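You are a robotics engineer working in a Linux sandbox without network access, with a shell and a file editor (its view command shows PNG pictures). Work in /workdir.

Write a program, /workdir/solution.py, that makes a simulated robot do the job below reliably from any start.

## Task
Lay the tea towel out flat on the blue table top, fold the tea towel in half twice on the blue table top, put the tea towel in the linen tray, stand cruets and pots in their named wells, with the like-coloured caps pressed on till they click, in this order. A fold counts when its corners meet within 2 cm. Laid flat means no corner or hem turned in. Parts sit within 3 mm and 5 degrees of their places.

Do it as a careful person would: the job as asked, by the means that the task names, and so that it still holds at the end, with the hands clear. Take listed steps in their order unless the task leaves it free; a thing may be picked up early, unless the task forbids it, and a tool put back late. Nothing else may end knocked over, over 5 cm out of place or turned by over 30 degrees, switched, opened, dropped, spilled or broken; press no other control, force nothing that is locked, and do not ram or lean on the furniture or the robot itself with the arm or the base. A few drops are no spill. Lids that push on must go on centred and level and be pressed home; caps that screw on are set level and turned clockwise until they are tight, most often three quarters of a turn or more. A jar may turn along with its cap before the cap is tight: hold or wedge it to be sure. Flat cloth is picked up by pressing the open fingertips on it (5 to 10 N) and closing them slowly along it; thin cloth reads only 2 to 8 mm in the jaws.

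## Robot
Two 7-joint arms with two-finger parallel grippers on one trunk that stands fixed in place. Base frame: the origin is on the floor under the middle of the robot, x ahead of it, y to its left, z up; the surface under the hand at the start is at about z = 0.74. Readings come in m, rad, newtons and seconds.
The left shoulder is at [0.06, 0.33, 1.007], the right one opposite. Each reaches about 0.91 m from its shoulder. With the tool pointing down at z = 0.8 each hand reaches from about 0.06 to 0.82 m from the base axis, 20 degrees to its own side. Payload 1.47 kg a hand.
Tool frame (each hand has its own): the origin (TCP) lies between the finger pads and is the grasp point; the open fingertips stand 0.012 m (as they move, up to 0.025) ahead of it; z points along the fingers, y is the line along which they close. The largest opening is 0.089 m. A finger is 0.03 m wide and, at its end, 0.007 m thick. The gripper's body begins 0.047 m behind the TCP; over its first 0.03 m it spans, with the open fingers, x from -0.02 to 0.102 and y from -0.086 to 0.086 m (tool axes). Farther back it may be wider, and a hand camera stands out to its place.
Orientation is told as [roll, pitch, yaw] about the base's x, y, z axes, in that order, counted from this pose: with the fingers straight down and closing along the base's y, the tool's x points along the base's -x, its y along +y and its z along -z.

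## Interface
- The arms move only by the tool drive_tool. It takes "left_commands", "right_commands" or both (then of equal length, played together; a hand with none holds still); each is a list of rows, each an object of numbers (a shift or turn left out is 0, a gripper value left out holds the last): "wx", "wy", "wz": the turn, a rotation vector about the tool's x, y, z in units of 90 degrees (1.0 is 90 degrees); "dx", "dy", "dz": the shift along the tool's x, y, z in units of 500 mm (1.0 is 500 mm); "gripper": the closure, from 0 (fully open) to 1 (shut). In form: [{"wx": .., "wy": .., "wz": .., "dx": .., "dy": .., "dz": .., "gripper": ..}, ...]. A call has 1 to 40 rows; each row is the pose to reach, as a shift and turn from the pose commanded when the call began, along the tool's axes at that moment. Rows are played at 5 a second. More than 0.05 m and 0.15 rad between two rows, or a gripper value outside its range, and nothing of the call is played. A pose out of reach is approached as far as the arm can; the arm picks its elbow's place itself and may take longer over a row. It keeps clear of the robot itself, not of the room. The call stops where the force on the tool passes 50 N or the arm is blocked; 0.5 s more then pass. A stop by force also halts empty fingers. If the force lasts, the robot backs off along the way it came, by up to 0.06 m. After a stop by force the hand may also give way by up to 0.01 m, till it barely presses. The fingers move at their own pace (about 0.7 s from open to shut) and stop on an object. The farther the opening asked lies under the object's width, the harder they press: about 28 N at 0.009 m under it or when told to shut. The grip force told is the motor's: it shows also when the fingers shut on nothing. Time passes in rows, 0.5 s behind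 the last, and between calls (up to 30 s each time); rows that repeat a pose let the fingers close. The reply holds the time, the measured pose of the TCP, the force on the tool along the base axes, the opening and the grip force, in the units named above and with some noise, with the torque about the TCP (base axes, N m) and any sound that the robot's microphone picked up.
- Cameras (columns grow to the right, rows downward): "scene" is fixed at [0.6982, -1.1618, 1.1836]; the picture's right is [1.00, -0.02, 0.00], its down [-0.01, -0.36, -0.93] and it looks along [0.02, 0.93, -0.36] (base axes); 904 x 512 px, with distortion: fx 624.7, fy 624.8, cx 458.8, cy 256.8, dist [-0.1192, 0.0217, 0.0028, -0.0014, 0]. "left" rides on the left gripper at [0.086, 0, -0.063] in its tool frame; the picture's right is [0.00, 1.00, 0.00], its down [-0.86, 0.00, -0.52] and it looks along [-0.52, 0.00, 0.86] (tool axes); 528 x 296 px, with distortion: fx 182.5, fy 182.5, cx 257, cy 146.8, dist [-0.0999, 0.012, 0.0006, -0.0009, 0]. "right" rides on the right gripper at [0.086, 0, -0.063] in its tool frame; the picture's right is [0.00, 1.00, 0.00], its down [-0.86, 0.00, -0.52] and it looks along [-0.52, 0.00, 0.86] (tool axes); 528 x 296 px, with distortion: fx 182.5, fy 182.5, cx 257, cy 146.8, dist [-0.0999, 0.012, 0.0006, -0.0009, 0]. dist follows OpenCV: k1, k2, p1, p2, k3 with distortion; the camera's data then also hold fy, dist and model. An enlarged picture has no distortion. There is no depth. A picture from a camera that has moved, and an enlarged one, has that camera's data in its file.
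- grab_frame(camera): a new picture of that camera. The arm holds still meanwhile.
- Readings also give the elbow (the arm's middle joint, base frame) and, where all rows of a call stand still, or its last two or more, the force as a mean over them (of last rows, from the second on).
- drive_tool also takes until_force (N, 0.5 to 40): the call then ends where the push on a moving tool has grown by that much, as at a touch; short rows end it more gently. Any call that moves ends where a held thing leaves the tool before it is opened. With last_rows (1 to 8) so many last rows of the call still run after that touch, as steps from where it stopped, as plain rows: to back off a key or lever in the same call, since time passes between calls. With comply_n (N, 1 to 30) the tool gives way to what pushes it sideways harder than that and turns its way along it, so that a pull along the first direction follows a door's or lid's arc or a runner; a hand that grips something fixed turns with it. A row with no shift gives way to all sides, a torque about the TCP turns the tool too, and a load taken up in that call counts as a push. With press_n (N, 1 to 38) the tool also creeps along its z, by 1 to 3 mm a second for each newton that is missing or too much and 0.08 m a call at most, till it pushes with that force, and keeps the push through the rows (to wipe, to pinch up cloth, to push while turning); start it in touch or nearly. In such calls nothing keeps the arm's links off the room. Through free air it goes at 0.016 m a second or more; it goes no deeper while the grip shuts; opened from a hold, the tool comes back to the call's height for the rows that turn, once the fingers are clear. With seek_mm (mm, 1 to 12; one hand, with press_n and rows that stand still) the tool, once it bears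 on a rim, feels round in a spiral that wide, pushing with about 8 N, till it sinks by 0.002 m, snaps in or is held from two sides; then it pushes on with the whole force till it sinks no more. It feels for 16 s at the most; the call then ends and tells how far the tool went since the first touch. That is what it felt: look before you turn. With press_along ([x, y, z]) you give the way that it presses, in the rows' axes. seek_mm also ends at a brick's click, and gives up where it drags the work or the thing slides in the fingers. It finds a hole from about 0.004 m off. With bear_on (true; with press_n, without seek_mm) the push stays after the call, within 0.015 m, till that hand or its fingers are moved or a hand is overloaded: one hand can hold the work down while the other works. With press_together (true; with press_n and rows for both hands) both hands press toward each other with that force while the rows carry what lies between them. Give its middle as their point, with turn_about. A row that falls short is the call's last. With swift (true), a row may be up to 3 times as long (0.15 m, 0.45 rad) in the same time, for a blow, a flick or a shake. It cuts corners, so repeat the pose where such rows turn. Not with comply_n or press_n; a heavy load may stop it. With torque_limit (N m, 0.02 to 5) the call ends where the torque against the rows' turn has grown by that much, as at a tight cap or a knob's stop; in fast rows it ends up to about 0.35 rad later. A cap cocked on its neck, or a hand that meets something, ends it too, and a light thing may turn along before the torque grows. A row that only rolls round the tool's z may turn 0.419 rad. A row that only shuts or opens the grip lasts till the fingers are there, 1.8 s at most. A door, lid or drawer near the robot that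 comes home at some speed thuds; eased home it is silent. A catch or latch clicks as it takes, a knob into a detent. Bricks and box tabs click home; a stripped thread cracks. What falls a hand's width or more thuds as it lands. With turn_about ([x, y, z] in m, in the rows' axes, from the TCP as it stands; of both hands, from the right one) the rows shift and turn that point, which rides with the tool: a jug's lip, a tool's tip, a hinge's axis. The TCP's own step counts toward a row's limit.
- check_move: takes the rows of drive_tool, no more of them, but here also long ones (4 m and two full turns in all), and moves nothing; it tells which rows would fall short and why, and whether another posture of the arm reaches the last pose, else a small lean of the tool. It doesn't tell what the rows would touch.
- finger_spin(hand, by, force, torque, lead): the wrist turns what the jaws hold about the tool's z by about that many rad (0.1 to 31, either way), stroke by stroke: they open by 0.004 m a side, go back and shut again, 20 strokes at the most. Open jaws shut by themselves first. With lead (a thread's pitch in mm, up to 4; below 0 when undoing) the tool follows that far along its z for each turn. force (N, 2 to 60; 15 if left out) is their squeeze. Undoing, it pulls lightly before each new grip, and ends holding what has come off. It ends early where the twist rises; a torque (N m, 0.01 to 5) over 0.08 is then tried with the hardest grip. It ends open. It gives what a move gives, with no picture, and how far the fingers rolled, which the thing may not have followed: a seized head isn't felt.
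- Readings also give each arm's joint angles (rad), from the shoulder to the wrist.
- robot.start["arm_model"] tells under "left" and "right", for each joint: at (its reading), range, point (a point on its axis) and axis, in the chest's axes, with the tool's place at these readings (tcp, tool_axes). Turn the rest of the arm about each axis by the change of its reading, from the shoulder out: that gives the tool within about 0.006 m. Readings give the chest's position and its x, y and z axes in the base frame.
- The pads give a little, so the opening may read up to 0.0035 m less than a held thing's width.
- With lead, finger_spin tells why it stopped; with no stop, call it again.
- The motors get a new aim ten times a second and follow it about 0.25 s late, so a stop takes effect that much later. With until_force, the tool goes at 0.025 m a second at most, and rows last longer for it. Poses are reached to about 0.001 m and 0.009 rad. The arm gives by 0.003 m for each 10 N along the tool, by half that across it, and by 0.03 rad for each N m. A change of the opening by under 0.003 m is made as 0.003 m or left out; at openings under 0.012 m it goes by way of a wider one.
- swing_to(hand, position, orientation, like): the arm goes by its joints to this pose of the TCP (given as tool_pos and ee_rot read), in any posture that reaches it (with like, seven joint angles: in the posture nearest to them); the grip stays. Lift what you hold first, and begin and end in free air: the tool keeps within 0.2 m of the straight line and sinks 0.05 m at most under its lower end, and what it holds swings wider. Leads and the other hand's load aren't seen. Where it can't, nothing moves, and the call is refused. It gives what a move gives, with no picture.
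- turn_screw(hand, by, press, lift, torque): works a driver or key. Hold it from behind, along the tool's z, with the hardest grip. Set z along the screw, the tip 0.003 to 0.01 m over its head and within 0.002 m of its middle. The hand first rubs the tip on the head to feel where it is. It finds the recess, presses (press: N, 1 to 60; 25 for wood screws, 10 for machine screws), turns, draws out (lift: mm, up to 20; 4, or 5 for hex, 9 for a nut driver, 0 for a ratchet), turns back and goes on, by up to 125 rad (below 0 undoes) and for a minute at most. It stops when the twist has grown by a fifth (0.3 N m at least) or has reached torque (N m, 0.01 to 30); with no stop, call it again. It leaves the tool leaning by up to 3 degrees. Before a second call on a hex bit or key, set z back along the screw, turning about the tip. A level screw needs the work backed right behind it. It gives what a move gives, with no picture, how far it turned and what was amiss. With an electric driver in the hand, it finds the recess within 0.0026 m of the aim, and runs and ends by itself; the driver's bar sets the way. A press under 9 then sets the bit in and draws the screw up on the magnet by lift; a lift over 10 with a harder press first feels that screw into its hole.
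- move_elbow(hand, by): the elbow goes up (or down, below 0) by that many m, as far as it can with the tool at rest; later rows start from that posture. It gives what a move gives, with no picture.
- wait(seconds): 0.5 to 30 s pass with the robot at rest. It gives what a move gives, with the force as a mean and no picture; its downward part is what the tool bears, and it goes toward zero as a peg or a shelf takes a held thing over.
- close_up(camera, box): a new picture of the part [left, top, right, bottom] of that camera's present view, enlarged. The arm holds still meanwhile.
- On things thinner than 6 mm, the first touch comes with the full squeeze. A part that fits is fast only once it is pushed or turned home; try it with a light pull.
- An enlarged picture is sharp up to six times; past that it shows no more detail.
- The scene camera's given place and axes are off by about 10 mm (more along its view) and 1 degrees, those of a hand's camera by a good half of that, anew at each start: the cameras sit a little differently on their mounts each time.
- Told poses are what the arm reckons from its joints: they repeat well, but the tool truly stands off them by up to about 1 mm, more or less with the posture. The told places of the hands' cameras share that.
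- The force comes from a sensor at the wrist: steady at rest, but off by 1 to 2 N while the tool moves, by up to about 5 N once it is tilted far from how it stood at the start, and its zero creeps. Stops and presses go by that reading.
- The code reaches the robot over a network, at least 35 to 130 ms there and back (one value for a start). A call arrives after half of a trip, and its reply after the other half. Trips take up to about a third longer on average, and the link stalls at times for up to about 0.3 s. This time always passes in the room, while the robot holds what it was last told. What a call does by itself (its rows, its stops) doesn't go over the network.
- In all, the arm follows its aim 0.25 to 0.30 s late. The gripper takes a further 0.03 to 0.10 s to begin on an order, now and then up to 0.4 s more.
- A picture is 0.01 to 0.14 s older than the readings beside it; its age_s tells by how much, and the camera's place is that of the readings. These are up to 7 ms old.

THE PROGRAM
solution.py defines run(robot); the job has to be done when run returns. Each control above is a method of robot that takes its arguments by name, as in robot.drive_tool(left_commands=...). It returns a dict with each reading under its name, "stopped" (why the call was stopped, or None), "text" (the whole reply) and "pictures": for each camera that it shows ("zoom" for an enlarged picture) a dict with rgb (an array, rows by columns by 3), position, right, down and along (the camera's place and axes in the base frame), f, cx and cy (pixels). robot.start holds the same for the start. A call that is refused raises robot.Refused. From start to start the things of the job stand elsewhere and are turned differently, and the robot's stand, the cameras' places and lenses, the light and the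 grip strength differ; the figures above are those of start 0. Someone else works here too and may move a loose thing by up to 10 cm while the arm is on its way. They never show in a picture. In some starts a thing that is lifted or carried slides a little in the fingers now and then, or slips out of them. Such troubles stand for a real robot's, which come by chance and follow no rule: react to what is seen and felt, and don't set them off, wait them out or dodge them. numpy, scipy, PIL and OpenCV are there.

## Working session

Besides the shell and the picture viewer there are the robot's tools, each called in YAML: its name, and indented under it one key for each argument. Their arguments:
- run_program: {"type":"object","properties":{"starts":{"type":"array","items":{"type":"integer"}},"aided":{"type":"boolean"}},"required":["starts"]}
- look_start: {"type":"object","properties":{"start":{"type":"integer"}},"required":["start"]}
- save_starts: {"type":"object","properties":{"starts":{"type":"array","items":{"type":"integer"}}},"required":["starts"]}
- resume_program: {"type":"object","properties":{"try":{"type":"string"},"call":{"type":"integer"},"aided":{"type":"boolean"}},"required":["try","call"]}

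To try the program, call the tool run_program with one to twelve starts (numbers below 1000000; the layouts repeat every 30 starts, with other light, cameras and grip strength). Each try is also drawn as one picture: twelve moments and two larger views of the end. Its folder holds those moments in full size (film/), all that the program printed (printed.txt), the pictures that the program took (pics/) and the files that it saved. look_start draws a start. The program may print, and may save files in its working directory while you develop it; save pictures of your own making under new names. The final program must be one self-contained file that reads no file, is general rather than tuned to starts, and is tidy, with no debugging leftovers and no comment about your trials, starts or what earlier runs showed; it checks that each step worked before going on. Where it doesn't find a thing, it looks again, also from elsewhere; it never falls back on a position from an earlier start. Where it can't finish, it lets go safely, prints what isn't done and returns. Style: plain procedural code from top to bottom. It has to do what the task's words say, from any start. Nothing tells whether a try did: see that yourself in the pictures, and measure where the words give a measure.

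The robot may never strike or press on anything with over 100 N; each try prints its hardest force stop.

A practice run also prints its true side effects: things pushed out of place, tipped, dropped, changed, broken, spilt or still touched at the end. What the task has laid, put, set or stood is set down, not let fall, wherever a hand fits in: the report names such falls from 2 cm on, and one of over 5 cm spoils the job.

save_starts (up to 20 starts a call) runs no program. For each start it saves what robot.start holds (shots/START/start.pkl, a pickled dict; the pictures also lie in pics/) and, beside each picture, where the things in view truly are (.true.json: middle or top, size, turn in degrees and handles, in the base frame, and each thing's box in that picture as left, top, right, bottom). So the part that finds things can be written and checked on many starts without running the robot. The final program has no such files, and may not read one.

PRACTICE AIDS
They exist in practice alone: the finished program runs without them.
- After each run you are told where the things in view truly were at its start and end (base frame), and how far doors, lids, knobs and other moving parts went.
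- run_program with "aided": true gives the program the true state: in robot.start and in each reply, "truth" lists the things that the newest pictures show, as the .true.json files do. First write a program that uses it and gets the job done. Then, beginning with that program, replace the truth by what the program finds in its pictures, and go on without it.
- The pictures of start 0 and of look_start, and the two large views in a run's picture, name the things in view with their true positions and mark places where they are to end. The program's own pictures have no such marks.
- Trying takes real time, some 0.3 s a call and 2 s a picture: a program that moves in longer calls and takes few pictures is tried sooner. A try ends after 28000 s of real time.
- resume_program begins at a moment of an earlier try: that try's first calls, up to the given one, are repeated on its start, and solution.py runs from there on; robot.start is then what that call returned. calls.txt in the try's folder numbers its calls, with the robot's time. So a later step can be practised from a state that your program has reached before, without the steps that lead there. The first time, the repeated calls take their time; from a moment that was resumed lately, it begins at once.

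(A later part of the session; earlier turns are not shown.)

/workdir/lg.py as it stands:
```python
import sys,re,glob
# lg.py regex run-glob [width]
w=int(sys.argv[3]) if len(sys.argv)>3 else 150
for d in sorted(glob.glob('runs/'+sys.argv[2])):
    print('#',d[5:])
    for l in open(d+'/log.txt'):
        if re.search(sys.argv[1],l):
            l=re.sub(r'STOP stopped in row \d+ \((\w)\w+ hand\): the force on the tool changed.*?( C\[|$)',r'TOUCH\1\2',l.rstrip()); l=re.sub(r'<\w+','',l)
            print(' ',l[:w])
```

```bash
cd /workdir && cat src/20_see.py src/40_cloth.py
```

```text
# ---------------------------------------------------------------- seeing

def camera_of(picture, mount=None):
    """The place and axes of a picture's camera, corrected by how it sits on its mount."""
    mount = state["mount"][picture["hand"]] if mount is None else mount
    axes = np.stack([picture["right"], picture["down"], picture["along"]], axis=1)
    return picture["position"] + axes @ mount[:3], axes @ Rotation.from_rotvec(mount[3:]).as_matrix()


def project(picture, points):
    origin, axes = camera_of(picture)
    local = (points - origin) @ axes
    depth = np.maximum(local[..., 2], 1e-3)
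    x, y = local[..., 0] / depth, local[..., 1] / depth
    if "dist" in picture:
        k1, k2, p1, p2 = picture["dist"][:4]
        r2 = np.minimum(x * x + y * y, 5.0)
        radial = 1 + k1 * r2 + k2 * r2 * r2
        x, y = (x * radial + 2 * p1 * x * y + p2 * (r2 + 2 * x * x),
                y * radial + p1 * (r2 + 2 * y * y) + 2 * p2 * x * y)
    return np.stack([picture["f"] * x + picture["cx"], picture.get("fy", picture["f"]) * y + picture["cy"]], axis=-1)


def snapshot(hand):
    return dict(state["robot"].grab_frame(camera=hand)["pictures"][hand], hand=hand)


def enlargement(hand, points):
    """A picture of just the part of the hand camera's view that holds these points."""
    position, axes = pose_of(hand)
    pitch = math.radians(CAMERA_PITCH)
    lens = dict(state["lens"][hand], hand=hand, position=position + axes @ CAMERA_IN_TOOL, right=axes[:, 1],
                down=axes @ [-math.cos(pitch), 0, -math.sin(pitch)], along=axes @ [-math.sin(pitch), 0, math.cos(pitch)])
    pixels = project(lens, np.asarray(points))
    size = np.array(lens["rgb"].shape[1::-1])
    low = np.clip(pixels.min(axis=0), 0, size - 40)
    high = np.clip(pixels.max(axis=0), low + 40, size)
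    box = [int(value) for value in (*low, *high)]
    return dict(state["robot"].close_up(camera=hand, box=box)["pictures"]["zoom"], hand=hand)


def ring(centre, radius, height=0.0):
    return np.array([above(centre[:2] + radius * heading(angle), height) for angle in range(0, 360, 20)])


def view_pose(hand, point, height, azimuth=None):
    """A pose from which the camera sees the point from this height, from as nearly overhead as the arm can."""
    radial = outward(hand, point)
    azimuth = radial if azimuth is None else azimuth
    for back in sorted(np.arange(-0.2, 0.45, 0.01), key=abs):
        axes = lean(math.degrees(math.atan2(back, height)), radial) @ attitude(azimuth, CAMERA_PITCH - 13)
        pose = (above(np.asarray(point)[:2] - back * heading(radial), height) - axes @ CAMERA_IN_TOOL, axes)
        if not too_far(hand, pose) and not too_near(hand, pose):
            return pose
    raise Trouble("no view of that place is in reach")


def log_colours(rgb):
    """Redness, blueness and lightness, on scales on which the light's colour is a mere offset."""
    logs = np.log(cv2.GaussianBlur(rgb.astype(np.float32), (0, 0), 0.8) + 4)
    return np.stack([logs[..., 0] - logs[..., 1], logs[..., 2] - logs[..., 1], logs.mean(axis=2)], axis=-1)


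def table_colour(picture):
    """The colour of the blue top, which is the bluest large thing in a wide view."""
    colours = log_colours(picture["rgb"]).reshape(-1, 3)
    colours = colours[colours[:, 2] > np.median(colours[:, 2]) - 0.3]
    blueness = colours[:, 1] - colours[:, 0]
    return np.median(colours[blueness > np.percentile(blueness, 90) - 0.12], axis=0)


def tints(picture):
    return log_colours(picture["rgb"]) - state["blue"][picture["hand"]]


def flatten(picture, image, centre, radius, cell, height=0.0):
    """Resample an image on a level square grid; gives the values, where they are in view, and the grid's points."""
    steps = np.arange(radius, -radius, -cell)
    grid = np.stack(np.meshgrid(centre[0] + steps, centre[1] + steps, [TABLE_Z + height], indexing="ij"), axis=-1)[:, :, 0]
    pixels = project(picture, grid).astype(np.float32)
    seen = np.all((pixels >= 1) & (pixels <= np.array(image.shape[1::-1]) - 2), axis=-1)
    return cv2.remap(image, pixels[..., 0], pixels[..., 1], cv2.INTER_LINEAR), seen, grid[..., :2]


def disc(radius):
    return cv2.getStructuringElement(cv2.MORPH_ELLIPSE, (2 * radius + 1, 2 * radius + 1))


def tidy(mask, radius):
    """The mask without specks, threads and pinholes."""
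    mask = cv2.morphologyEx(mask.astype(np.uint8), cv2.MORPH_CLOSE, disc(1))
    return cv2.morphologyEx(mask, cv2.MORPH_OPEN, disc(radius)) > 0


# ---------------------------------------------------------------- the towel: seeing it

TOWEL_LENGTH, TOWEL_WIDTH = 0.48, 0.32
CLOTH_CELL = 0.0015


def bay(along, across, height=0.0):
    """A point of the place kept for the towel, counted from the middle of its near hem."""
    origin, yaw = state["bay"]
    return above(origin + along * heading(yaw) + across * heading(yaw + 90), height)


def in_bay(points):
    origin, yaw = state["bay"]
    return (np.asarray(points)[..., :2] - origin) @ np.stack([heading(yaw), heading(yaw + 90)], axis=1)


def towel_outline(picture, centre, radius):
    """The outline of the red and cream cloth on the table, as points in their order round it."""
    colours, seen, grid = flatten(picture, tints(picture), centre, radius, CLOTH_CELL, 0.002)
    red, blue, light = np.moveaxis(colours, -1, 0)
    cloth = seen & (red - blue > 0.25) & (red > 0.1) & (blue < -0.1) & (blue > -0.36 - 0.1 * np.maximum(red - 0.5, 0))
    cloth &= (light > -0.75) | (red > 0.3)
    edge = state["table"][0]
    cloth &= grid[..., 0] > edge + 0.002
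    checks = cloth & (red > 0.65)
    labels, count = ndimage.label(tidy(cloth, 2))
    shares = ndimage.sum(checks, labels, range(1, count + 1))
    if count == 0 or shares.max() < 100:
        raise Trouble("the towel is not in view")
    mask = (labels == 1 + np.argmax(shares)).astype(np.uint8)
    contour = max(cv2.findContours(mask, cv2.RETR_EXTERNAL, cv2.CHAIN_APPROX_NONE)[0], key=len)[:, 0]
    show(picture, centre, radius, contour)  #dev
    return grid[contour[:, 1], contour[:, 0]]


def see_towel(hand, centre, radius, height, azimuth=None):
    travel({hand: [view_pose(hand, centre, height, azimuth)]})
    return towel_outline(enlargement(hand, ring(centre, radius)), centre, radius + 0.1)


def corner_toward(outline, direction):
    """The outline's farthest point in a direction, and the way from there into the cloth."""
    index = int(np.argmax(outline @ direction))
    tip = outline[index]
    arms = []
    for way in (1, -1):
        walk = np.roll(outline, -index, axis=0)[::way]
        arms.append(unit(walk[np.argmax(np.linalg.norm(walk - tip, axis=1) > 0.055)] - tip))
    return tip, unit(arms[0] + arms[1])


# ---------------------------------------------------------------- the towel: handling it

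def holds_cloth(hand):
    return gap_of(hand) > 0.0009


def check_holds(*hands):
    for hand in hands:
        if not holds_cloth(hand):
            raise Trouble(f"the {hand} hand has lost the towel")


def jaw_azimuth(line, near):
    """The azimuth, nearest to `near`, at which the jaws close along a line."""
    return near + wrap(bearing(line) + 90 - near, 180)


def squeeze(hands, gap, lift=0.0):
    """Ask for an opening, in rows that stir the hand a little so that they do not wait for the fingers."""
    play({hand: [(raised(pose_of(hand), lift + 0.0001 * (1 + i % 2)), gap if i or not lift else None) for i in range(4)]
          for hand in hands})


def close_firmly(hands, lift=0.0, force=15):
    """Close on cloth in stages till the grip is this strong, as the cloth gives way bit by bit."""
    for gap in (0.0042, 0.0004, 0.0):
        if hands:
            squeeze(hands, gap, lift)
        hands, lift = [hand for hand in hands if state["reading"][hand + "_grip_force"] < force], 0.0


def pinch(grasps, gap, tilt=0, force=5):
    """Gather the cloth between the fingertips; `grasps` gives each hand (middle, azimuth, drift while closing)."""
    poses = {hand: tip_pose(hand, above(middle, 0), azimuth, tilt, level=True) for hand, (middle, azimuth, _) in grasps.items()}
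    poses = {hand: raised(pose, 0.015 * abs(pose[1][2, 0])) for hand, pose in poses.items()}
    travel({hand: [raised(pose, 0.07), raised(pose, 0.002)] for hand, pose in poses.items()}, gap=gap)
    shares = [0, 0, 0] + list(np.linspace(0, 1, 7)[1:]) + [1]
    rows = {}
    for hand, (_, _, drift) in grasps.items():
        position, axes = pose_of(hand)
        rows[hand] = [((position + share * np.append(drift, 0) + 0.0001 * (1 + i % 2) * axes[:, 0], axes),
                       gap + share * (0.011 - gap)) for i, share in enumerate(shares)]
    play(rows, press_n=force)
    squeeze(list(grasps), 0.0042, 0.0035)
    set_gap(list(grasps), 0)
    return [hand for hand in grasps if not holds_cloth(hand)]


def let_go(hands, height=0.12):
    set_gap(hands, 0.05)
    rise(hands, height)


def pinch_tip(hand, centre, direction, near=0.0):
    """Find the cloth's corner that points in a direction, and take hold of it."""
    for attempt in range(4):
        outline = see_towel(hand, centre, 0.22, 0.34)
        tip, inward = corner_toward(outline, direction)
        print("tip", tip, inward)  #dev
        middle = tip + (0.028 + 0.006 * attempt) * inward
        if not pinch({hand: (middle, jaw_azimuth(inward, near), np.zeros(2))}, 0.05 + 0.008 * attempt):
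            return
        let_go([hand])
        centre = tip
    raise Trouble("the towel's corner could not be pinched")


def pull_taut(longest):
    """Move the hands apart till the cloth between them pulls; gives its length."""
    line = unit(tip_of("left") - tip_of("right"))
    span = np.linalg.norm(tip_of("left") - tip_of("right"))
    if span < longest:
        travel({hand: [(pose_of(hand)[0] + SIDE[hand] * line * (longest - span) / 2, pose_of(hand)[1])] for hand in HANDS},
               until_force=2.0)
    check_holds(*HANDS)
    span = np.linalg.norm(tip_of("left") - tip_of("right"))
    print("span", span)  #dev
    return span


def level_route(span, stations):
    """Routes for both hands, `span` apart across the bay, through stations (along, height)."""
    return {hand: [(bay(along, SIDE[hand] * span / 2, height), azimuth_of(hand)) for along, height in stations] for hand in HANDS}


def take_heap(hand):
    """Pick the crumpled towel up by a fold on its top."""
    for attempt in range(5):
        middle = see_towel(hand, bay(0.22, 0), 0.25, 0.42).mean(axis=0)
        pose = tip_pose(hand, above(middle, 0.018 - 0.004 * attempt), -30, level=True)
        travel({hand: [raised(pose, 0.1), pose]}, gap=0.04)
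        close_firmly([hand], force=3)
        if holds_cloth(hand):
            return
        let_go([hand])
    raise Trouble("the towel could not be picked up")


def hook(hand):
    """Where the hand holds the towel up for the other one."""
    return np.array([0.52, 0.09 * SIDE[hand], 1.52])


def pointing(toward, tilt):
    """Tool axes with the fingers raised toward an azimuth and the camera underneath."""
    return lean(tilt, toward) @ attitude(toward + 180)


def side_view(hand, point, offset):
    """The pose from which the camera looks level at a point, from `offset` degrees off the arm's own direction."""
    toward = -90 * SIDE[hand]
    axes = pointing(toward + offset / 2, 90 - CAMERA_PITCH)
    return point - 0.28 * np.append(heading(toward + offset), 0) - axes @ CAMERA_IN_TOOL, axes


def hanging_cloth(picture):
    """Where a level view shows the towel's stripes against the walls, and where their dark red crossings."""
    colours = log_colours(picture["rgb"])
    colours -= np.median(colours[90:190, 140:380].reshape(-1, 3), axis=0)
    red, blue = colours[..., 0], colours[..., 1]
    reddish = (red > 0.07) & (blue > -0.07 - 0.1 * red) & (blue < 0.2)
    stripes = tidy(reddish & (red + 0.7 * blue > 0.13), 1)
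    labels, count = ndimage.label(cv2.dilate(stripes.astype(np.uint8), disc(5)))
    stripes &= ndimage.maximum(np.indices(labels.shape)[0], labels, range(count + 1))[labels] > 140
    stripes = ndimage.binary_dilation(stripes, iterations=14, mask=reddish & (red + 0.7 * blue > 0.08))
    return cv2.dilate(cv2.morphologyEx(stripes.astype(np.uint8), cv2.MORPH_CLOSE, disc(12)), disc(2)), stripes & (red > 0.55)


def lowest_point(pictures, plumb):
    """The lowest point near a plumb line that is cloth in all the pictures.

    A pale corner hardly shows against the wall, so it is taken to reach a little lower than its stripes."""
    steps = np.arange(-0.15, 0.151, 0.004)
    points = np.stack(np.meshgrid(plumb[0] + steps, plumb[1] + steps, np.arange(0.9, 1.36, 0.004)), axis=-1).reshape(-1, 3)
    masks = [hanging_cloth(picture) for picture in pictures]
    for picture, (cloth, _) in zip(pictures, masks):
        pixels = np.round(project(picture, points)).astype(int)
        seen = np.all((pixels >= 0) & (pixels < cloth.shape[::-1]), axis=1)
        points = points[seen][cloth[pixels[seen, 1], pixels[seen, 0]] > 0]
    if len(points) < 50:
        raise Trouble("the hanging towel is not in view")
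    low = np.sort(points[:, 2])[3]
    tip = np.append(np.median(points[points[:, 2] < low + 0.015, :2], axis=0), low)
    for picture, (_, crossings) in zip(pictures, masks):
        if np.any(np.linalg.norm(np.argwhere(crossings)[:, ::-1] - project(picture, tip), axis=1) < 6):
            return tip
    return tip - [0, 0, 0.016]


def find_lowest_corner(holder):
    """Look at the hanging towel from the side, lower it to a handy height and look again."""
    hand, plumb = OTHER[holder], hook(holder)

    def look(point, offsets):
        pictures = []
        for offset in offsets:
            travel({hand: [side_view(hand, point, offset)]})
            pictures.append(snapshot(hand))
        DEV.setdefault("shots", []).extend(dict(p, truth=DEV["truth"], plumb=plumb) for p in pictures)  #dev
        return lowest_point(pictures, plumb)

    corner = look(np.append(plumb[:2], 1.14), (-25, 25))
    if corner[2] > 1.05:
        carry({holder: [(plumb - [0, 0, corner[2] - 1.02], azimuth_of(holder))]})
    corner = look(np.array([np.clip(corner[0], 0.47, 0.54), np.clip(corner[1], plumb[1] - 0.03, plumb[1] + 0.03), 1.035]), (28, 0, -28))
    true = min(next(t for t in DEV["truth"] if t["name"] == "tea towel")["own_corners"], key=lambda c: c[2])  #dev
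    print("LOW", corner - true, "true", np.array(true) - plumb)  #dev
    return corner


def take_lowest_corner(holder):
    """Hang the towel from one hand and take its lowest corner with the other; gives the length between them."""
    taker = OTHER[holder]
    spin = {hand: 90 * SIDE[hand] for hand in HANDS}
    carry({holder: [(above(tip_of(holder), max(0.2, tip_of(holder)[2] - TABLE_Z)), azimuth_of(holder)), (hook(holder), spin[holder])],
           taker: [(np.array([0.45, 0.28 * SIDE[taker], 1.15]), spin[taker])]})
    check_holds(holder)
    corner = find_lowest_corner(holder)
    axes = pointing(-spin[taker], 85)
    grasp = corner + [0, 0, 0.016]
    travel({taker: [(grasp - 0.11 * axes[:, 2], axes), (grasp, axes)]}, gap=FULL_GAP)
    squeeze([taker], 0.0042)
    set_gap([taker], 0)
    check_holds(*HANDS)
    length = np.linalg.norm(tip_of("left") - tip_of("right"))
    travel({hand: [tip_pose(hand, bay(0.15, SIDE[hand] * (length - 0.01) / 2, 0.45), spin[hand])] for hand in HANDS})
    return pull_taut(0.62)


def take_opposite_corners():
    take_heap("right")
    holder = "right"
    for turn in range(5):
        span = take_lowest_corner(holder)
        if span > 0.52 and turn:
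            return span, holder
        loose, holder = holder, OTHER[holder]
        carry({holder: [(hook(holder), 90 * SIDE[holder])],
               loose: [(hook(holder) + [0, 0.45 * span * SIDE[loose], -0.7 * span], 90 * SIDE[loose])]})
        set_gap([loose], FULL_GAP)
    raise Trouble("the towel's opposite corners were not found")


def take_short_side(span, keeper):
    """From two opposite corners, lay the other two on the table and change one hand over to the keeper's neighbour."""
    changer, side, yaw = OTHER[keeper], SIDE[keeper], state["bay"][1]
    carry(level_route(span - 0.025, [(0.03, 0.33), (0.22, 0.14), (0.30, 0.11)]), step=0.03)
    carry({changer: [(bay(0.30, -0.12 * side, 0.04), azimuth_of(changer))]})
    let_go([changer], 0.2)
    pinch_tip(changer, bay(0.14, 0.05 * side), heading(yaw + 145 * side), yaw - 20 * side)
    carry({keeper: [(bay(0.25, 0.18 * side, 0.25), yaw + 45 * side), (bay(0.1, 0.11 * side, 0.52), yaw)],
           changer: [(bay(0.12, -0.02 * side, 0.25), azimuth_of(changer)), (bay(0.1, -0.11 * side, 0.52), yaw)]})


def lay_away():
    """Hang the towel before the table and draw it over the edge into the bay."""
    span = pull_taut(0.33) - 0.006
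    origin, yaw = state["bay"]
    start = origin - heading(yaw) * (origin[0] - state["table"][0] + 0.06) / heading(yaw)[0]
    carry({hand: [(above(start + [0, SIDE[hand] * span / 2], height), yaw) for height in (0.52, 0.38)] for hand in HANDS})
    peek(start)  #dev
    carry(level_route(span, [(0.15, 0.22), (0.38, 0.06), (0.46, 0.012)]), step=0.03)
    check_holds(*HANDS)
    let_go(HANDS, 0.2)


def true_corners():
    return np.array(next(t for t in DEV["truth"] if t["name"] == "tea towel")["own_corners"])[:, :2]


def inspect(tag, centre, radius):
    yaw = state["bay"][1]
    travel({"right": [rest_pose("right")], "left": [view_pose("left", centre, 0.45, yaw + 70)]})
    picture = enlargement("left", ring(centre, radius))
    DEV.setdefault("shots", []).append(dict(picture, truth=DEV["truth"], tag=tag, blue=state["blue"]["left"], bay=state["bay"], table=state["table"]))
    pickle.dump(DEV["shots"], open("shots.pkl", "wb"))
    print("LOOK", tag, np.round(in_bay(true_corners()) * 1000).astype(int).tolist(), next(t for t in DEV["truth"] if t["name"] == "tea towel")["lies_open"])
    return towel_outline(picture, centre, radius)


def fold_lengthwise(variant):
    yaw = state["bay"][1]
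    true = true_corners()
    index = {(hand, end): np.argmax(true @ heading(yaw + SIDE[hand] * angle)) for hand in HANDS for end, angle in (("near", 135), ("far", 45))}
    near = {hand: true[index[hand, "near"]] for hand in HANDS}
    across = unit(near["left"] - near["right"])
    along = np.array([across[1], -across[0]])
    grasps, inset = {}, {}
    for hand in HANDS:
        inward = -SIDE[hand] * across
        if variant == 1:
            grasps[hand] = (near[hand] + 0.028 * inward + 0.013 * along, bearing(along), 0.015 * inward)
            inset[hand] = (0.043, 0.013)
        else:
            grasps[hand] = (near[hand] + 0.018 * inward + 0.026 * along, bearing(along) + 90 * SIDE[hand], np.zeros(2))
            inset[hand] = (0.018, 0.026)
    if pinch(grasps, 0.042):
        raise Trouble("a near corner was missed")
    span = distance(tip_of("left"), tip_of("right"))
    crease = in_bay(np.array([max(state["table"][0] + 0.04, 0.42), state["bay"][0][1]]))[0]
    offset = in_bay((tip_of("left") + tip_of("right")) / 2)[1]
    carry({hand: [(bay(a, offset + SIDE[hand] * span / 2, h), azimuth_of(hand)) for a, h in ((0.03, 0.1), (crease - 0.085, 0.22), (crease + 0.1, 0.13))] for hand in HANDS}, step=0.03)
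    for hand in HANDS:
        DEV["shots"].append(dict(snapshot(hand), truth=DEV["truth"], tag="mid", blue=state["blue"][hand], bay=state["bay"], table=state["table"]))
    true = true_corners()
    far = {hand: true[index[hand, "far"]] for hand in HANDS}
    across = unit(far["left"] - far["right"])
    along = np.array([across[1], -across[0]])
    middle = (far["left"] + far["right"]) / 2 - inset["left"][1] * along
    carry({hand: [(above(middle + SIDE[hand] * across * span / 2 - back * along, h), azimuth_of(hand)) for back, h in ((0.04, 0.045), (0.0, 0.012))] for hand in HANDS}, step=0.025)
    peek()
    let_go(HANDS, 0.15)
    DEV["pairs"] = index
    true = true_corners()
    print("MISS1", [np.round(1000 * (in_bay(true[index[hand, "near"]]) - in_bay(true[index[hand, "far"]]))) for hand in HANDS])


def fold_crosswise(variant):
    yaw = state["bay"][1]
    true, index = true_corners(), DEV["pairs"]
    far = {hand: (true[index[hand, "far"]] + true[index[hand, "near"]]) / 2 for hand in HANDS}
    across = unit(far["left"] - far["right"])
    along = np.array([across[1], -across[0]])
    width = distance(far["left"], far["right"])
    spots = {"left": far["right"] - 0.022 * along, "right": far["right"] - 0.215 * along}
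    inset = {1: 0.026, 2: 0.014, 3: 0.035}[variant]
    for hand in ("right", "left"):
        if pinch({hand: (spots[hand] + inset * across, bearing(along), np.zeros(2))}, 0.045 if variant < 3 else 0.06, 25 * (hand == "right"), 9 if variant == 3 else 6):
            raise Trouble("a side corner was missed")
    length = width - 2 * inset
    travel({hand: [tip_pose(hand, above(spots[hand] + (inset + share * length) * across, h), bearing(along), 25 * (hand == "right"), level=True)
                   for share, h in ((0.1, 0.04), (0.5, 0.115), (0.85, 0.05), (1, 0.016))] for hand in HANDS}, step=0.025)
    peek()
    set_gap(HANDS, 0.05)
    travel({hand: [raised(pose_of(hand), 0.12)] for hand in HANDS})
```

```bash
cd /workdir && cat src/80_dev.py src/90_exp.py src/91_data.py
```

```text
import time, builtins, pickle
DEV = {"t0": time.time(), "n": 0, "log": None, "k": 0}
np.set_printoptions(precision=3, suppress=True, linewidth=200)
def print(*a):
    if DEV["log"] is None: DEV["log"] = open("log.txt", "w")
    builtins.print(*a, file=DEV["log"], flush=True)
IDS = {(0.54, 0.03, 1.03): 0, (0.44, 0.16, 1.02): 1, (0.46, 0.05, 0.99): 2, (0.38, 0.07, 1.06): 3, (0.46, 0.02, 1.06): 4, (0.45, 0.09, 0.99): 5, (0.46, 0.2, 0.99): 6, (0.45, 0.11, 0.99): 7, (0.36, 0.14, 1.09): 8, (0.5, 0.08, 0.98): 9, (0.51, 0.1, 1.03): 10, (0.38, 0.07, 1.09): 11, (0.39, 0.03, 1.08): 12, (0.44, 0.14, 1.06): 13, (0.44, 0.15, 1.02): 14, (0.46, -0.0, 1.01): 15, (0.39, 0.05, 1.06): 16, (0.39, 0.06, 1.07): 17, (0.46, 0.07, 1.03): 18, (0.39, 0.05, 1.08): 19, (0.49, 0.1, 1.01): 20, (0.44, 0.14, 0.99): 21, (0.58, 0.22, 0.99): 22, (0.44, 0.16, 1.03): 23, (0.39, 0.03, 1.05): 24, (0.39, 0.05, 1.09): 25, (0.49, 0.1, 1.04): 26, (0.46, 0.04, 0.99): 27, (0.45, 0.09, 1.03): 28, (0.46, 0.02, 1.05): 29}
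class Spy:
    def __init__(self, robot):
        self.robot = robot; self.start = robot.start; self.Refused = robot.Refused
        if "left_tool_pos" in robot.start:
            DEV["id"] = min(IDS.items(), key=lambda kv: np.linalg.norm(np.array(kv[0]) - robot.start["left_tool_pos"]))[1]
    def __getattr__(self, name):
        def go(**kw):
            import inspect
            who = [f.function for f in inspect.stack()[1:7] if f.function not in ("call", "play", "travel", "carry", "go", "run", "<module>")][:2]
            r = getattr(self.robot, name)(**kw); DEV["n"] += 1
            o = "%d %s" % (DEV["n"], "<".join(who))
            if "left_tool_pos" in r:
                o += " t%.0f/%.0f" % (r["t"], time.time() - DEV["t0"])
                for h in HANDS:
                    if h + "_commands" in kw or kw.get("hand") == h:
                        o += " %s%s F%s g%.1f/%.0f" % (h[0].upper(), np.round(np.array(r[h + "_tool_pos"]) * 1000).astype(int).tolist(), np.round(r[h + "_force"]).astype(int).tolist(), r[h + "_finger_gap"] * 1000, r[h + "_grip_force"])
                        if DEV.get("joints") or (h == "left" and r["left_elbow"][1] > 0.39): o += " E%s J%s" % (np.round(np.array(r[h + "_elbow"]) * 1000).astype(int).tolist(), np.round(np.degrees(r[h + "_joint angles"])).astype(int).tolist())
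                if r["stopped"]: o += " STOP " + r["stopped"][:90]
                for l in r["text"].split("\n"):
                    if "out of reach" in l or "sound" in l.lower() or "click" in l or "thud" in l: o += " !!" + l[:170]
                for t in r.get("truth") or []:
                    if t["name"] == "tea towel" and "bay" in state:
                        c = np.array(t["own_corners"]); c = np.c_[in_bay(c), c[:, 2] - TABLE_Z]
                        o += " C%s o%.2f" % (np.round(c * 1000).astype(int).tolist(), t["lies_open"])
                print(o.replace(", ", ","))
            if r.get("truth"): DEV["truth"] = r["truth"]
            return r
        return go
def peek(at=None):
    pic = dict(state["robot"].start["pictures"]["scene"], hand="scene"); state["mount"]["scene"] = np.zeros(6)
    u = project(pic, above(bay(0.2, 0) if at is None else at, 0))
    state["robot"].close_up(camera="scene", box=[int(u[0] - 220), int(max(0, u[1] - 230)), int(u[0] + 220), int(max(0, u[1] - 230) + 250)])
def show(picture, centre, radius, contour):
    im = flatten(picture, picture["rgb"], centre, radius, CLOTH_CELL, 0.002)[0][..., ::-1].copy()
    im[contour[:, 1], contour[:, 0]] = (0, 255, 0)
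    for t in DEV.get("truth", []):
        if t["name"] == "tea towel":
            for i, c in enumerate(t["own_corners"]):
                p = (int((centre[1] + radius - c[1]) / CLOTH_CELL), int((centre[0] + radius - c[0]) / CLOTH_CELL))
                cv2.circle(im, p, 3, (0, 255, 255), 1); cv2.putText(im, str(i), p, 0, 0.5, (0, 255, 255))
    cv2.imwrite("o%03d.png" % DEV["n"], im)
def truth_layout(robot):
    th = {}
    for t in robot.start["truth"]: th.setdefault(t["name"], t)
    top = th["blue table top"]["top"]; state["table"] = (top[0] - 0.345, top[1] - 0.545)
    tr = th["linen tray"]; st = th["wooden cruet stand"]
    T = rectangle(np.array(tr.get("top", tr.get("centre"))), (0.32, 0.24), tr["yaw"]); Q = rectangle(np.array(st["centre"]), st["size"], st["yaw"])
    it = [np.array([t["centre"][:2]]) for n, t in th.items() if ("cruet" in n or "pot" in n) and "stand" not in n]
    best = (-9,)
    for a in range(-24, 25, 4):
        x = max(state["table"][0] + 0.025, 0.31) + 0.16 * abs(math.sin(math.radians(a)))
        for y in np.arange(-0.2, 0.25, 0.01):
            o = np.array([x, y]); R = rectangle(o + 0.24 * heading(a), (0.48, 0.32), a)
            c = min([separation(R, T), separation(R, Q)] + [separation(R, p) - 0.02 for p in it])
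            c = min(c, 0.04) - abs(a) * 0.001 - 0.02 * abs(y)
            if c > best[0]: best = (c, o, a)
    state["bay"] = best[1:]; print("bay", best, state["table"])
def run(robot):
    state.update(robot=Spy(robot), reading=robot.start, mount={hand: np.zeros(6) for hand in HANDS})
    truth_layout(robot)
    unfold_arms()
    state["lens"] = {hand: snapshot(hand) for hand in HANDS}
    state["blue"] = {hand: table_colour(state["lens"][hand]) for hand in HANDS}
    v1, v2 = {4: (1, 1), 2: (2, 1), 14: (2, 2), 7: (2, 3), 11: (1, 2), 21: (2, 1), 1: (1, 3), 5: (2, 2)}.get(DEV["id"], (2, 1))
    try:
        print("VARIANT", v1, v2)
        take_short_side(*take_opposite_corners())
        lay_away()
        inspect("flat", bay(0.24, 0), 0.33)
        fold_lengthwise(v1)
        inspect("fold1", np.mean(true_corners(), axis=0) - [0.12, 0], 0.24)
        fold_crosswise(v2)
        inspect("fold2", np.mean(true_corners(), axis=0) - [0.12, 0.08], 0.2)
    except (Trouble, robot.Refused) as trouble:
        print("TROUBLE", trouble)
        peek()
    pickle.dump(DEV.get("shots"), open("shots.pkl", "wb"))
SURVEY = ((0, 0.55, 0.62), (-75, 0.45, 0.60), (0, 0.32, 0.56), (75, 0.42, 0.60))
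def run(robot):
    state.update(robot=Spy(robot), reading=robot.start, mount={hand: np.zeros(6) for hand in HANDS})
    unfold_arms()
    shots = []
    try:
        for k, (azimuth, height, x) in enumerate(SURVEY):
            travel({hand: [view_pose(hand, (x, y), height, azimuth)] for hand, y in (("left", 0.18), ("right", -0.33))})
            shots += [dict(snapshot(hand), tag="cal%d" % k) for hand in HANDS]
        state["lens"] = {p["hand"]: p for p in shots}
        th = {t["name"]: t for t in robot.start["truth"]}
        c = np.array(th["wooden cruet stand"]["centre"])
        travel({"left": [rest_pose("left")], "right": [view_pose("right", c, 0.24)]})
        shots.append(dict(enlargement("right", ring(c, 0.11, 0.024)), tag="stand"))
        c = np.array(th["tea towel"]["centre"])
        travel({"right": [view_pose("right", c, 0.38)]})
        shots.append(dict(enlargement("right", ring(c, 0.2)), tag="heap"))
        shots.append(dict(snapshot("right"), tag="heapwide"))
        c = np.array(th["tea towel"]["own_corners"][2])
        travel({"right": [view_pose("right", c, 0.25)]})
        shots.append(dict(enlargement("right", ring(c, 0.1)), tag="corner"))
    except (Trouble, robot.Refused) as trouble:
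        print("TROUBLE", trouble)
    pickle.dump(shots, open("shots.pkl", "wb"))
```

run_program:
  starts: [4,2,14,11,21,1]
  aided: true

```text
start 4: the program ran to its end; ended at 198 s after 102 calls; force stops 0; side effects: tea towel is still touched; picture: runs/017_start4/film.png
truly, at the start (base frame, m): tea towel middle [0.581, -0.077, 0.76], its own corners [[0.7, -0.074, 0.743], [0.62, -0.029, 0.741], [0.474, -0.183, 0.749], [0.532, -0.075, 0.779]], 20% lying open; blue table top top [0.68, -0.05, 0.74], turned 90.0 degrees; linen tray top [0.518, 0.336, 0.745], turned 176.0 degrees; wooden cruet stand middle [0.682, -0.293, 0.752], turned 78.0 degrees; oil cruet middle [0.489, -0.485, 0.791], turned 133.0 degrees; vinegar cruet middle [0.389, -0.595, 0.791], turned 31.0 degrees; salt pot middle [0.625, -0.457, 0.77], turned 13.0 degrees; pepper pot middle [0.471, -0.286, 0.77], turned -93.0 degrees; green cruet cap middle [0.414, -0.479, 0.75], turned -149.0 degrees; purple cruet cap middle [0.531, -0.345, 0.75], turned 52.0 degrees; red thumb nut middle [0.47, -0.69, 0.748], turned 90.0 degrees; red thumb nut middle [0.56, -0.69, 0.748], turned 90.0 degrees; silver trough middle [0.45, -0.753, 0.748], turned -90.0 degrees; linen tray middle [0.518, 0.336, 0.765], turned 176.0 degrees
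truly, at the end (base frame, m): tea towel middle [0.652, -0.029, 0.745], its own corners [[0.814, 0.145, 0.761], [0.818, -0.109, 0.742], [0.446, -0.2, 0.748], [0.448, -0.056, 0.741]], 66% lying open; blue table top top [0.68, -0.05, 0.74], turned 90.0 degrees; wooden cruet stand middle [0.682, -0.293, 0.752], turned 78.0 degrees; oil cruet middle [0.489, -0.485, 0.791], turned 133.0 degrees; vinegar cruet middle [0.389, -0.595, 0.791], turned 31.0 degrees; salt pot middle [0.625, -0.457, 0.77], turned 13.0 degrees; pepper pot middle [0.471, -0.286, 0.77], turned -93.0 degrees; green cruet cap middle [0.414, -0.479, 0.75], turned -149.0 degrees; purple cruet cap middle [0.531, -0.345, 0.75], turned 52.0 degrees; linen tray middle [0.518, 0.336, 0.765], turned 176.0 degrees

start 2: the program ran to its end; ended at 121 s after 58 calls; force stops 0; side effects: tea towel is still touched; picture: runs/017_start2/film.png
truly, at the start (base frame, m): tea towel middle [0.581, -0.034, 0.762], its own corners [[0.698, -0.042, 0.741], [0.631, 0.011, 0.741], [0.455, -0.114, 0.741], [0.541, -0.016, 0.796]], 19% lying open; blue table top top [0.68, 0.0, 0.74], turned 90.0 degrees; linen tray top [0.63, 0.384, 0.745], turned 176.0 degrees; wooden cruet stand middle [0.738, -0.421, 0.752], turned 144.0 degrees; oil cruet middle [0.618, -0.153, 0.791], turned -157.0 degrees; vinegar cruet middle [0.442, -0.494, 0.791], turned 171.0 degrees; salt pot middle [0.415, -0.425, 0.77], turned 157.0 degrees; pepper pot middle [0.45, -0.314, 0.77], turned -113.0 degrees; green cruet cap middle [0.458, -0.241, 0.75], turned -139.0 degrees; purple cruet cap middle [0.523, -0.406, 0.75], turned 154.0 degrees; red thumb nut middle [0.47, -0.64, 0.748], turned 90.0 degrees; red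 thumb nut middle [0.56, -0.64, 0.748], turned 90.0 degrees; silver trough middle [0.45, -0.703, 0.748], turned -90.0 degrees; linen tray middle [0.63, 0.384, 0.765], turned 176.0 degrees
truly, at the end (base frame, m): tea towel middle [0.272, 0.07, 0.969], its own corners [[0.3, 0.165, 1.141], [0.283, -0.048, 1.106], [0.282, 0.007, 0.706], [0.33, 0.048, 0.8]], 9% lying open; wooden cruet stand middle [0.738, -0.421, 0.752], turned 144.0 degrees; oil cruet middle [0.618, -0.153, 0.791], turned -157.0 degrees; vinegar cruet middle [0.442, -0.494, 0.791], turned 171.0 degrees; salt pot middle [0.415, -0.425, 0.77], turned 157.0 degrees; pepper pot middle [0.45, -0.314, 0.77], turned -113.0 degrees; green cruet cap middle [0.458, -0.241, 0.75], turned -139.0 degrees; purple cruet cap middle [0.523, -0.406, 0.75], turned 154.0 degrees

start 14: the program ran to its end; ended at 201 s after 95 calls; force stops 0; side effects: tea towel is still touched; picture: runs/017_start14/film.png
truly, at the start (base frame, m): tea towel middle [0.496, 0.125, 0.758], its own corners [[0.633, 0.071, 0.743], [0.566, 0.152, 0.741], [0.355, 0.06, 0.741], [0.44, 0.146, 0.767]], 23% lying open; blue table top top [0.68, 0.1, 0.74], turned 90.0 degrees; linen tray top [0.657, 0.488, 0.745], turned -178.0 degrees; wooden cruet stand middle [0.667, -0.278, 0.752], turned -86.0 degrees; oil cruet middle [0.455, -0.315, 0.791], turned -127.0 degrees; vinegar cruet middle [0.732, -0.023, 0.791], turned 17.0 degrees; salt pot middle [0.52, -0.219, 0.77], turned -129.0 degrees; pepper pot middle [0.562, -0.091, 0.77], turned -162.0 degrees; green cruet cap middle [0.544, -0.336, 0.75], turned -81.0 degrees; purple cruet cap middle [0.463, -0.173, 0.75], turned 14.0 degrees
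truly, at the end (base frame, m): tea towel middle [0.272, 0.178, 0.92], its own corners [[0.284, 0.272, 1.071], [0.296, 0.085, 1.092], [0.323, 0.012, 0.705], [0.206, 0.285, 0.673]], 9% lying open; blue table top top [0.68, 0.1, 0.74], turned 90.0 degrees; linen tray top [0.657, 0.488, 0.745], turned -178.0 degrees; wooden cruet stand middle [0.667, -0.278, 0.752], turned -86.0 degrees; oil cruet middle [0.455, -0.315, 0.791], turned -127.0 degrees; vinegar cruet middle [0.732, -0.023, 0.791], turned 17.0 degrees; salt pot middle [0.52, -0.219, 0.77], turned -129.0 degrees; pepper pot middle [0.562, -0.091, 0.77], turned -162.0 degrees; green cruet cap middle [0.544, -0.336, 0.75], turned -81.0 degrees; purple cruet cap middle [0.463, -0.173, 0.75], turned 14.0 degrees

start 11: the program ran to its end; ended at 188 s after 103 calls; force stops 0; side effects: tea towel is still touched; picture: runs/017_start11/film.png
truly, at the start (base frame, m): tea towel middle [0.597, 0.001, 0.76], its own corners [[0.73, 0.019, 0.743], [0.642, 0.05, 0.741], [0.492, -0.109, 0.745], [0.503, -0.094, 0.749]], 20% lying open; blue table top top [0.73, 0.0, 0.74], turned 90.0 degrees; linen tray top [0.675, 0.37, 0.745], turned 174.0 degrees; wooden cruet stand middle [0.666, -0.408, 0.752], turned 14.0 degrees; oil cruet middle [0.477, -0.34, 0.791], turned 115.0 degrees; vinegar cruet middle [0.563, -0.281, 0.791], turned 100.0 degrees; salt pot middle [0.523, -0.416, 0.77], turned 80.0 degrees; pepper pot middle [0.733, -0.216, 0.77], turned -59.0 degrees; green cruet cap middle [0.624, -0.247, 0.75], turned 154.0 degrees; purple cruet cap middle [0.448, -0.432, 0.75], turned 9.0 degrees
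truly, at the end (base frame, m): tea towel middle [0.487, 0.054, 1.331], its own corners [[0.529, 0.092, 1.516], [0.534, 0.082, 1.513], [0.497, 0.062, 1.081], [0.492, -0.032, 1.121]], 7% lying open; blue table top top [0.73, 0.0, 0.74], turned 90.0 degrees; linen tray top [0.675, 0.37, 0.745], turned 174.0 degrees; wooden cruet stand middle [0.666, -0.408, 0.752], turned 14.0 degrees; oil cruet middle [0.477, -0.34, 0.791], turned 115.0 degrees; vinegar cruet middle [0.563, -0.281, 0.791], turned 100.0 degrees; salt pot middle [0.523, -0.416, 0.77], turned 80.0 degrees; pepper pot middle [0.733, -0.216, 0.77], turned -59.0 degrees; green cruet cap middle [0.624, -0.247, 0.75], turned 154.0 degrees; purple cruet cap middle [0.448, -0.432, 0.75], turned 9.0 degrees

start 21: the program ran to its end; ended at 126 s after 58 calls; force stops 0; side effects: tea towel is still touched; picture: runs/017_start21/film.png
truly, at the start (base frame, m): tea towel middle [0.455, 0.072, 0.759], its own corners [[0.586, 0.038, 0.743], [0.511, 0.107, 0.741], [0.305, 0.014, 0.744], [0.415, 0.072, 0.763]], 21% lying open; blue table top top [0.63, 0.1, 0.74], turned 90.0 degrees; linen tray top [0.6, 0.485, 0.745], turned -179.0 degrees; wooden cruet stand middle [0.702, -0.251, 0.752], turned -154.0 degrees; oil cruet middle [0.546, -0.331, 0.791], turned -75.0 degrees; vinegar cruet middle [0.489, -0.047, 0.791], turned -66.0 degrees; salt pot middle [0.426, -0.166, 0.77], turned -129.0 degrees; pepper pot middle [0.395, -0.406, 0.77], turned 90.0 degrees; green cruet cap middle [0.41, -0.078, 0.75], turned 101.0 degrees; purple cruet cap middle [0.418, -0.288, 0.75], turned 23.0 degrees; red thumb nut middle [0.42, -0.54, 0.748], turned 90.0 degrees; red thumb nut middle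 [0.51, -0.54, 0.748], turned 90.0 degrees; linen tray middle [0.6, 0.485, 0.765], turned -179.0 degrees
truly, at the end (base frame, m): tea towel middle [0.216, 0.162, 0.924], its own corners [[0.235, 0.272, 1.089], [0.244, 0.059, 1.102], [0.247, 0.008, 0.703], [0.11, 0.235, 0.744]], 12% lying open; blue table top top [0.63, 0.1, 0.74], turned 90.0 degrees; wooden cruet stand middle [0.702, -0.251, 0.752], turned -154.0 degrees; oil cruet middle [0.546, -0.331, 0.791], turned -75.0 degrees; vinegar cruet middle [0.489, -0.047, 0.791], turned -66.0 degrees; salt pot middle [0.426, -0.166, 0.77], turned -129.0 degrees; pepper pot middle [0.395, -0.406, 0.77], turned 90.0 degrees; green cruet cap middle [0.41, -0.078, 0.75], turned 101.0 degrees; purple cruet cap middle [0.418, -0.288, 0.75], turned 23.0 degrees

start 1: the program ran to its end; ended at 102 s after 60 calls; force stops 0; side effects: tea towel is still touched; picture: runs/017_start1/film.png
truly, at the start (base frame, m): tea towel middle [0.617, 0.092, 0.762], its own corners [[0.741, 0.092, 0.742], [0.657, 0.135, 0.741], [0.49, 0.009, 0.776], [0.575, 0.096, 0.78]], 18% lying open; blue table top top [0.73, 0.05, 0.74], turned 90.0 degrees; linen tray top [0.691, 0.447, 0.745], turned 178.0 degrees; wooden cruet stand middle [0.772, -0.218, 0.752], turned 110.0 degrees; oil cruet middle [0.485, -0.371, 0.791], turned -10.0 degrees; vinegar cruet middle [0.595, -0.367, 0.791], turned -153.0 degrees; salt pot middle [0.779, -0.397, 0.77], turned 6.0 degrees; pepper pot middle [0.43, -0.164, 0.77], turned 32.0 degrees; green cruet cap middle [0.505, -0.17, 0.75], turned -157.0 degrees; purple cruet cap middle [0.569, -0.434, 0.75], turned -77.0 degrees; silver trough middle [0.5, -0.653,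 0.748], turned -90.0 degrees; red thumb nut middle [0.52, -0.59, 0.748], turned 90.0 degrees; silver trough middle [0.5, -0.719, 0.748], turned -90.0 degrees; silver trough middle [0.5, -0.785, 0.748], turned -90.0 degrees; red thumb nut middle [0.61, -0.59, 0.748], turned 90.0 degrees
truly, at the end (base frame, m): tea towel middle [0.497, -0.072, 1.317], its own corners [[0.545, -0.1, 1.086], [0.462, -0.099, 1.072], [0.562, -0.059, 1.404], [0.572, -0.05, 1.445]], 9% lying open; blue table top top [0.73, 0.05, 0.74], turned 90.0 degrees; wooden cruet stand middle [0.772, -0.218, 0.752], turned 110.0 degrees; oil cruet middle [0.485, -0.371, 0.791], turned -10.0 degrees; vinegar cruet middle [0.595, -0.367, 0.791], turned -153.0 degrees; salt pot middle [0.779, -0.397, 0.77], turned 6.0 degrees; pepper pot middle [0.43, -0.164, 0.77], turned 32.0 degrees; green cruet cap middle [0.505, -0.17, 0.75], turned -157.0 degrees; purple cruet cap middle [0.569, -0.434, 0.75], turned -77.0 degrees
```

```bash
cd /workdir; python3 lg.py 'TROUBLE|span|LOOK|MISS|VARI|LOW|!!| E\[|tip |bay' '017_*' 170 | sed 's/ C\[\[.*//'
```

```text
# 017_start1
  bay (np.float64(0.038599999999999995), array([0.41, 0.07]), 0) (0.385, -0.49500000000000005)
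  VARIANT 1 3
  LOW [0.008 0.01  0.   ] true [-0.038 -0.076 -0.488]
  span 0.33367269994261695
  LOW [ 0.036 -0.111 -0.028] true [-0.05   0.057 -0.428]
  span 0.4807556293885437
  LOW [ 0.02   0.044 -0.008] true [-0.062 -0.014 -0.448]
  TROUBLE the left hand has lost the towel
# 017_start11
  bay (np.float64(0.039799999999999995), array([0.41, 0.01]), 0) (0.385, -0.545)
  VARIANT 1 2
  LOW [ 0.001 -0.002 -0.002] true [-0.035 -0.074 -0.486]
  span 0.3203180787141665
  LOW [ 0.103 -0.064 -0.044] true [-0.125  0.042 -0.444]
  span 0.5016633471948097
  LOW [-0.032  0.015 -0.003] true [-0.006 -0.025 -0.453]
  span 0.5048885418432952
  LOW [ 0.006 -0.036 -0.01 ] true [-0.044  0.01  -0.478]
  span 0.49176689884356245
  LOW [-0.029  0.014 -0.002] true [-0.033 -0.024 -0.462]
  span 0.4828023052583696
  TROUBLE the towel's opposite corners were not found
# 017_start14
  bay (np.float64(0.018889181285261167), array([0.36, 0.18]), 0) (0.3350000000000001, -0.44500000000000006)
  VARIANT 2 2
  LOW [ 0.007 -0.002  0.003] true [-0.065 -0.062 -0.487]
  span 0.28560378629669214
  LOW [ 0.107  0.003 -0.046] true [-0.133 -0.005 -0.454]
  span 0.5054962199082024
  LOW [-0.024  0.026  0.001] true [ 0.002 -0.024 -0.449]
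  span 0.5008803408672508
  LOW [ 0.013 -0.03   0.01 ] true [-0.087 -0.004 -0.482]
  span 0.5462169427737301
  85 see_towel t160/1163 R[462,181,994] F[0,0,0] g50.1/0
  tip [0.551 0.345] [ 0.958 -0.288]
  87 pinch t166/1189 R[573,318,771] F[0,0,2] g50.1/0
  88 pinch t184/1249 R[574,320,770] F[0,0,4] g8.1/0
  span 0.21478305992802763
  TROUBLE -36 is not a number from 0 to 904
# 017_start2
  bay (np.float64(0.03179999999988979), array([0.36, 0.06]), 0) (0.3350000000000001, -0.545)
  VARIANT 2 1
  LOW [0.018 0.004 0.006] true [-0.008  0.014 -0.494]
  span 0.32810975058096087
  LOW [-0.011  0.006 -0.001] true [-0.031 -0.092 -0.487]
  span 0.5684752013568911
  48 see_towel t100/798 R[457,66,994] F[0,-1,0] g50.0/0
  tip [0.548 0.207] [ 0.981 -0.193]
  50 pinch t106/838 R[575,195,771] F[0,0,0] g50.0/0
  51 pinch t109/863 R[577,197,769] F[1,0,5] g9.2/1
  span 0.21154049201873562
  TROUBLE -32 is not a number from 0 to 904
# 017_start21
  bay (np.float64(0.028825891551200224), array([0.31, 0.17]), 0) (0.28500000000000003, -0.44500000000000006)
  VARIANT 2 1
  LOW [0.001 0.006 0.007] true [-0.007 -0.06  -0.515]
  span 0.28359462871599594
  LOW [ 0.004 -0.026 -0.003] true [-0.066 -0.032 -0.505]
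  span 0.5759302696079662
  48 see_towel t95/743 R[414,168,994] F[0,1,0] g50.0/0
  tip [0.485 0.333] [ 0.964 -0.265]
  50 pinch t101/780 R[509,316,772] F[-1,0,1] g49.7/0
  51 pinch t109/828 R[509,319,771] F[-1,1,5] g10.1/0
  span 0.2168505741447853
  TROUBLE -67 is not a number from 0 to 904
# 017_start4
  bay (np.float64(0.04), array([0.36, 0.  ]), 0) (0.3350000000000001, -0.5950000000000001)
  VARIANT 1 1
  LOW [ 0.004 -0.008  0.002] true [-0.062 -0.042 -0.49 ]
  span 0.3213835424796797
  LOW [ 0.088  0.015 -0.044] true [-0.13  -0.017 -0.436]
  span 0.49235789684871234
  LOW [ 0.013 -0.003 -0.004] true [-0.051  0.025 -0.492]
  span 0.5186266389334874
  LOW [-0.002 -0.016  0.034] true [-0.028  0.01  -0.514]
  span 0.5455045601710408
  86 see_towel t161/1164 R[452,9,992] F[0,0,-1] g49.6/0
  tip [0.506 0.118] [ 0.985 -0.17 ]
  88 pinch t166/1192 R[534,113,767] F[0,0,0] g49.6/0
  89 pinch t170/1211 R[536,114,767] F[1,0,5] g10.4/0
  span 0.2153409582114265
  LOOK flat [[454, 145], [458, -109], [84, -201], [87, -56]] 0.66
  TROUBLE the left hand did not get where it was sent
```

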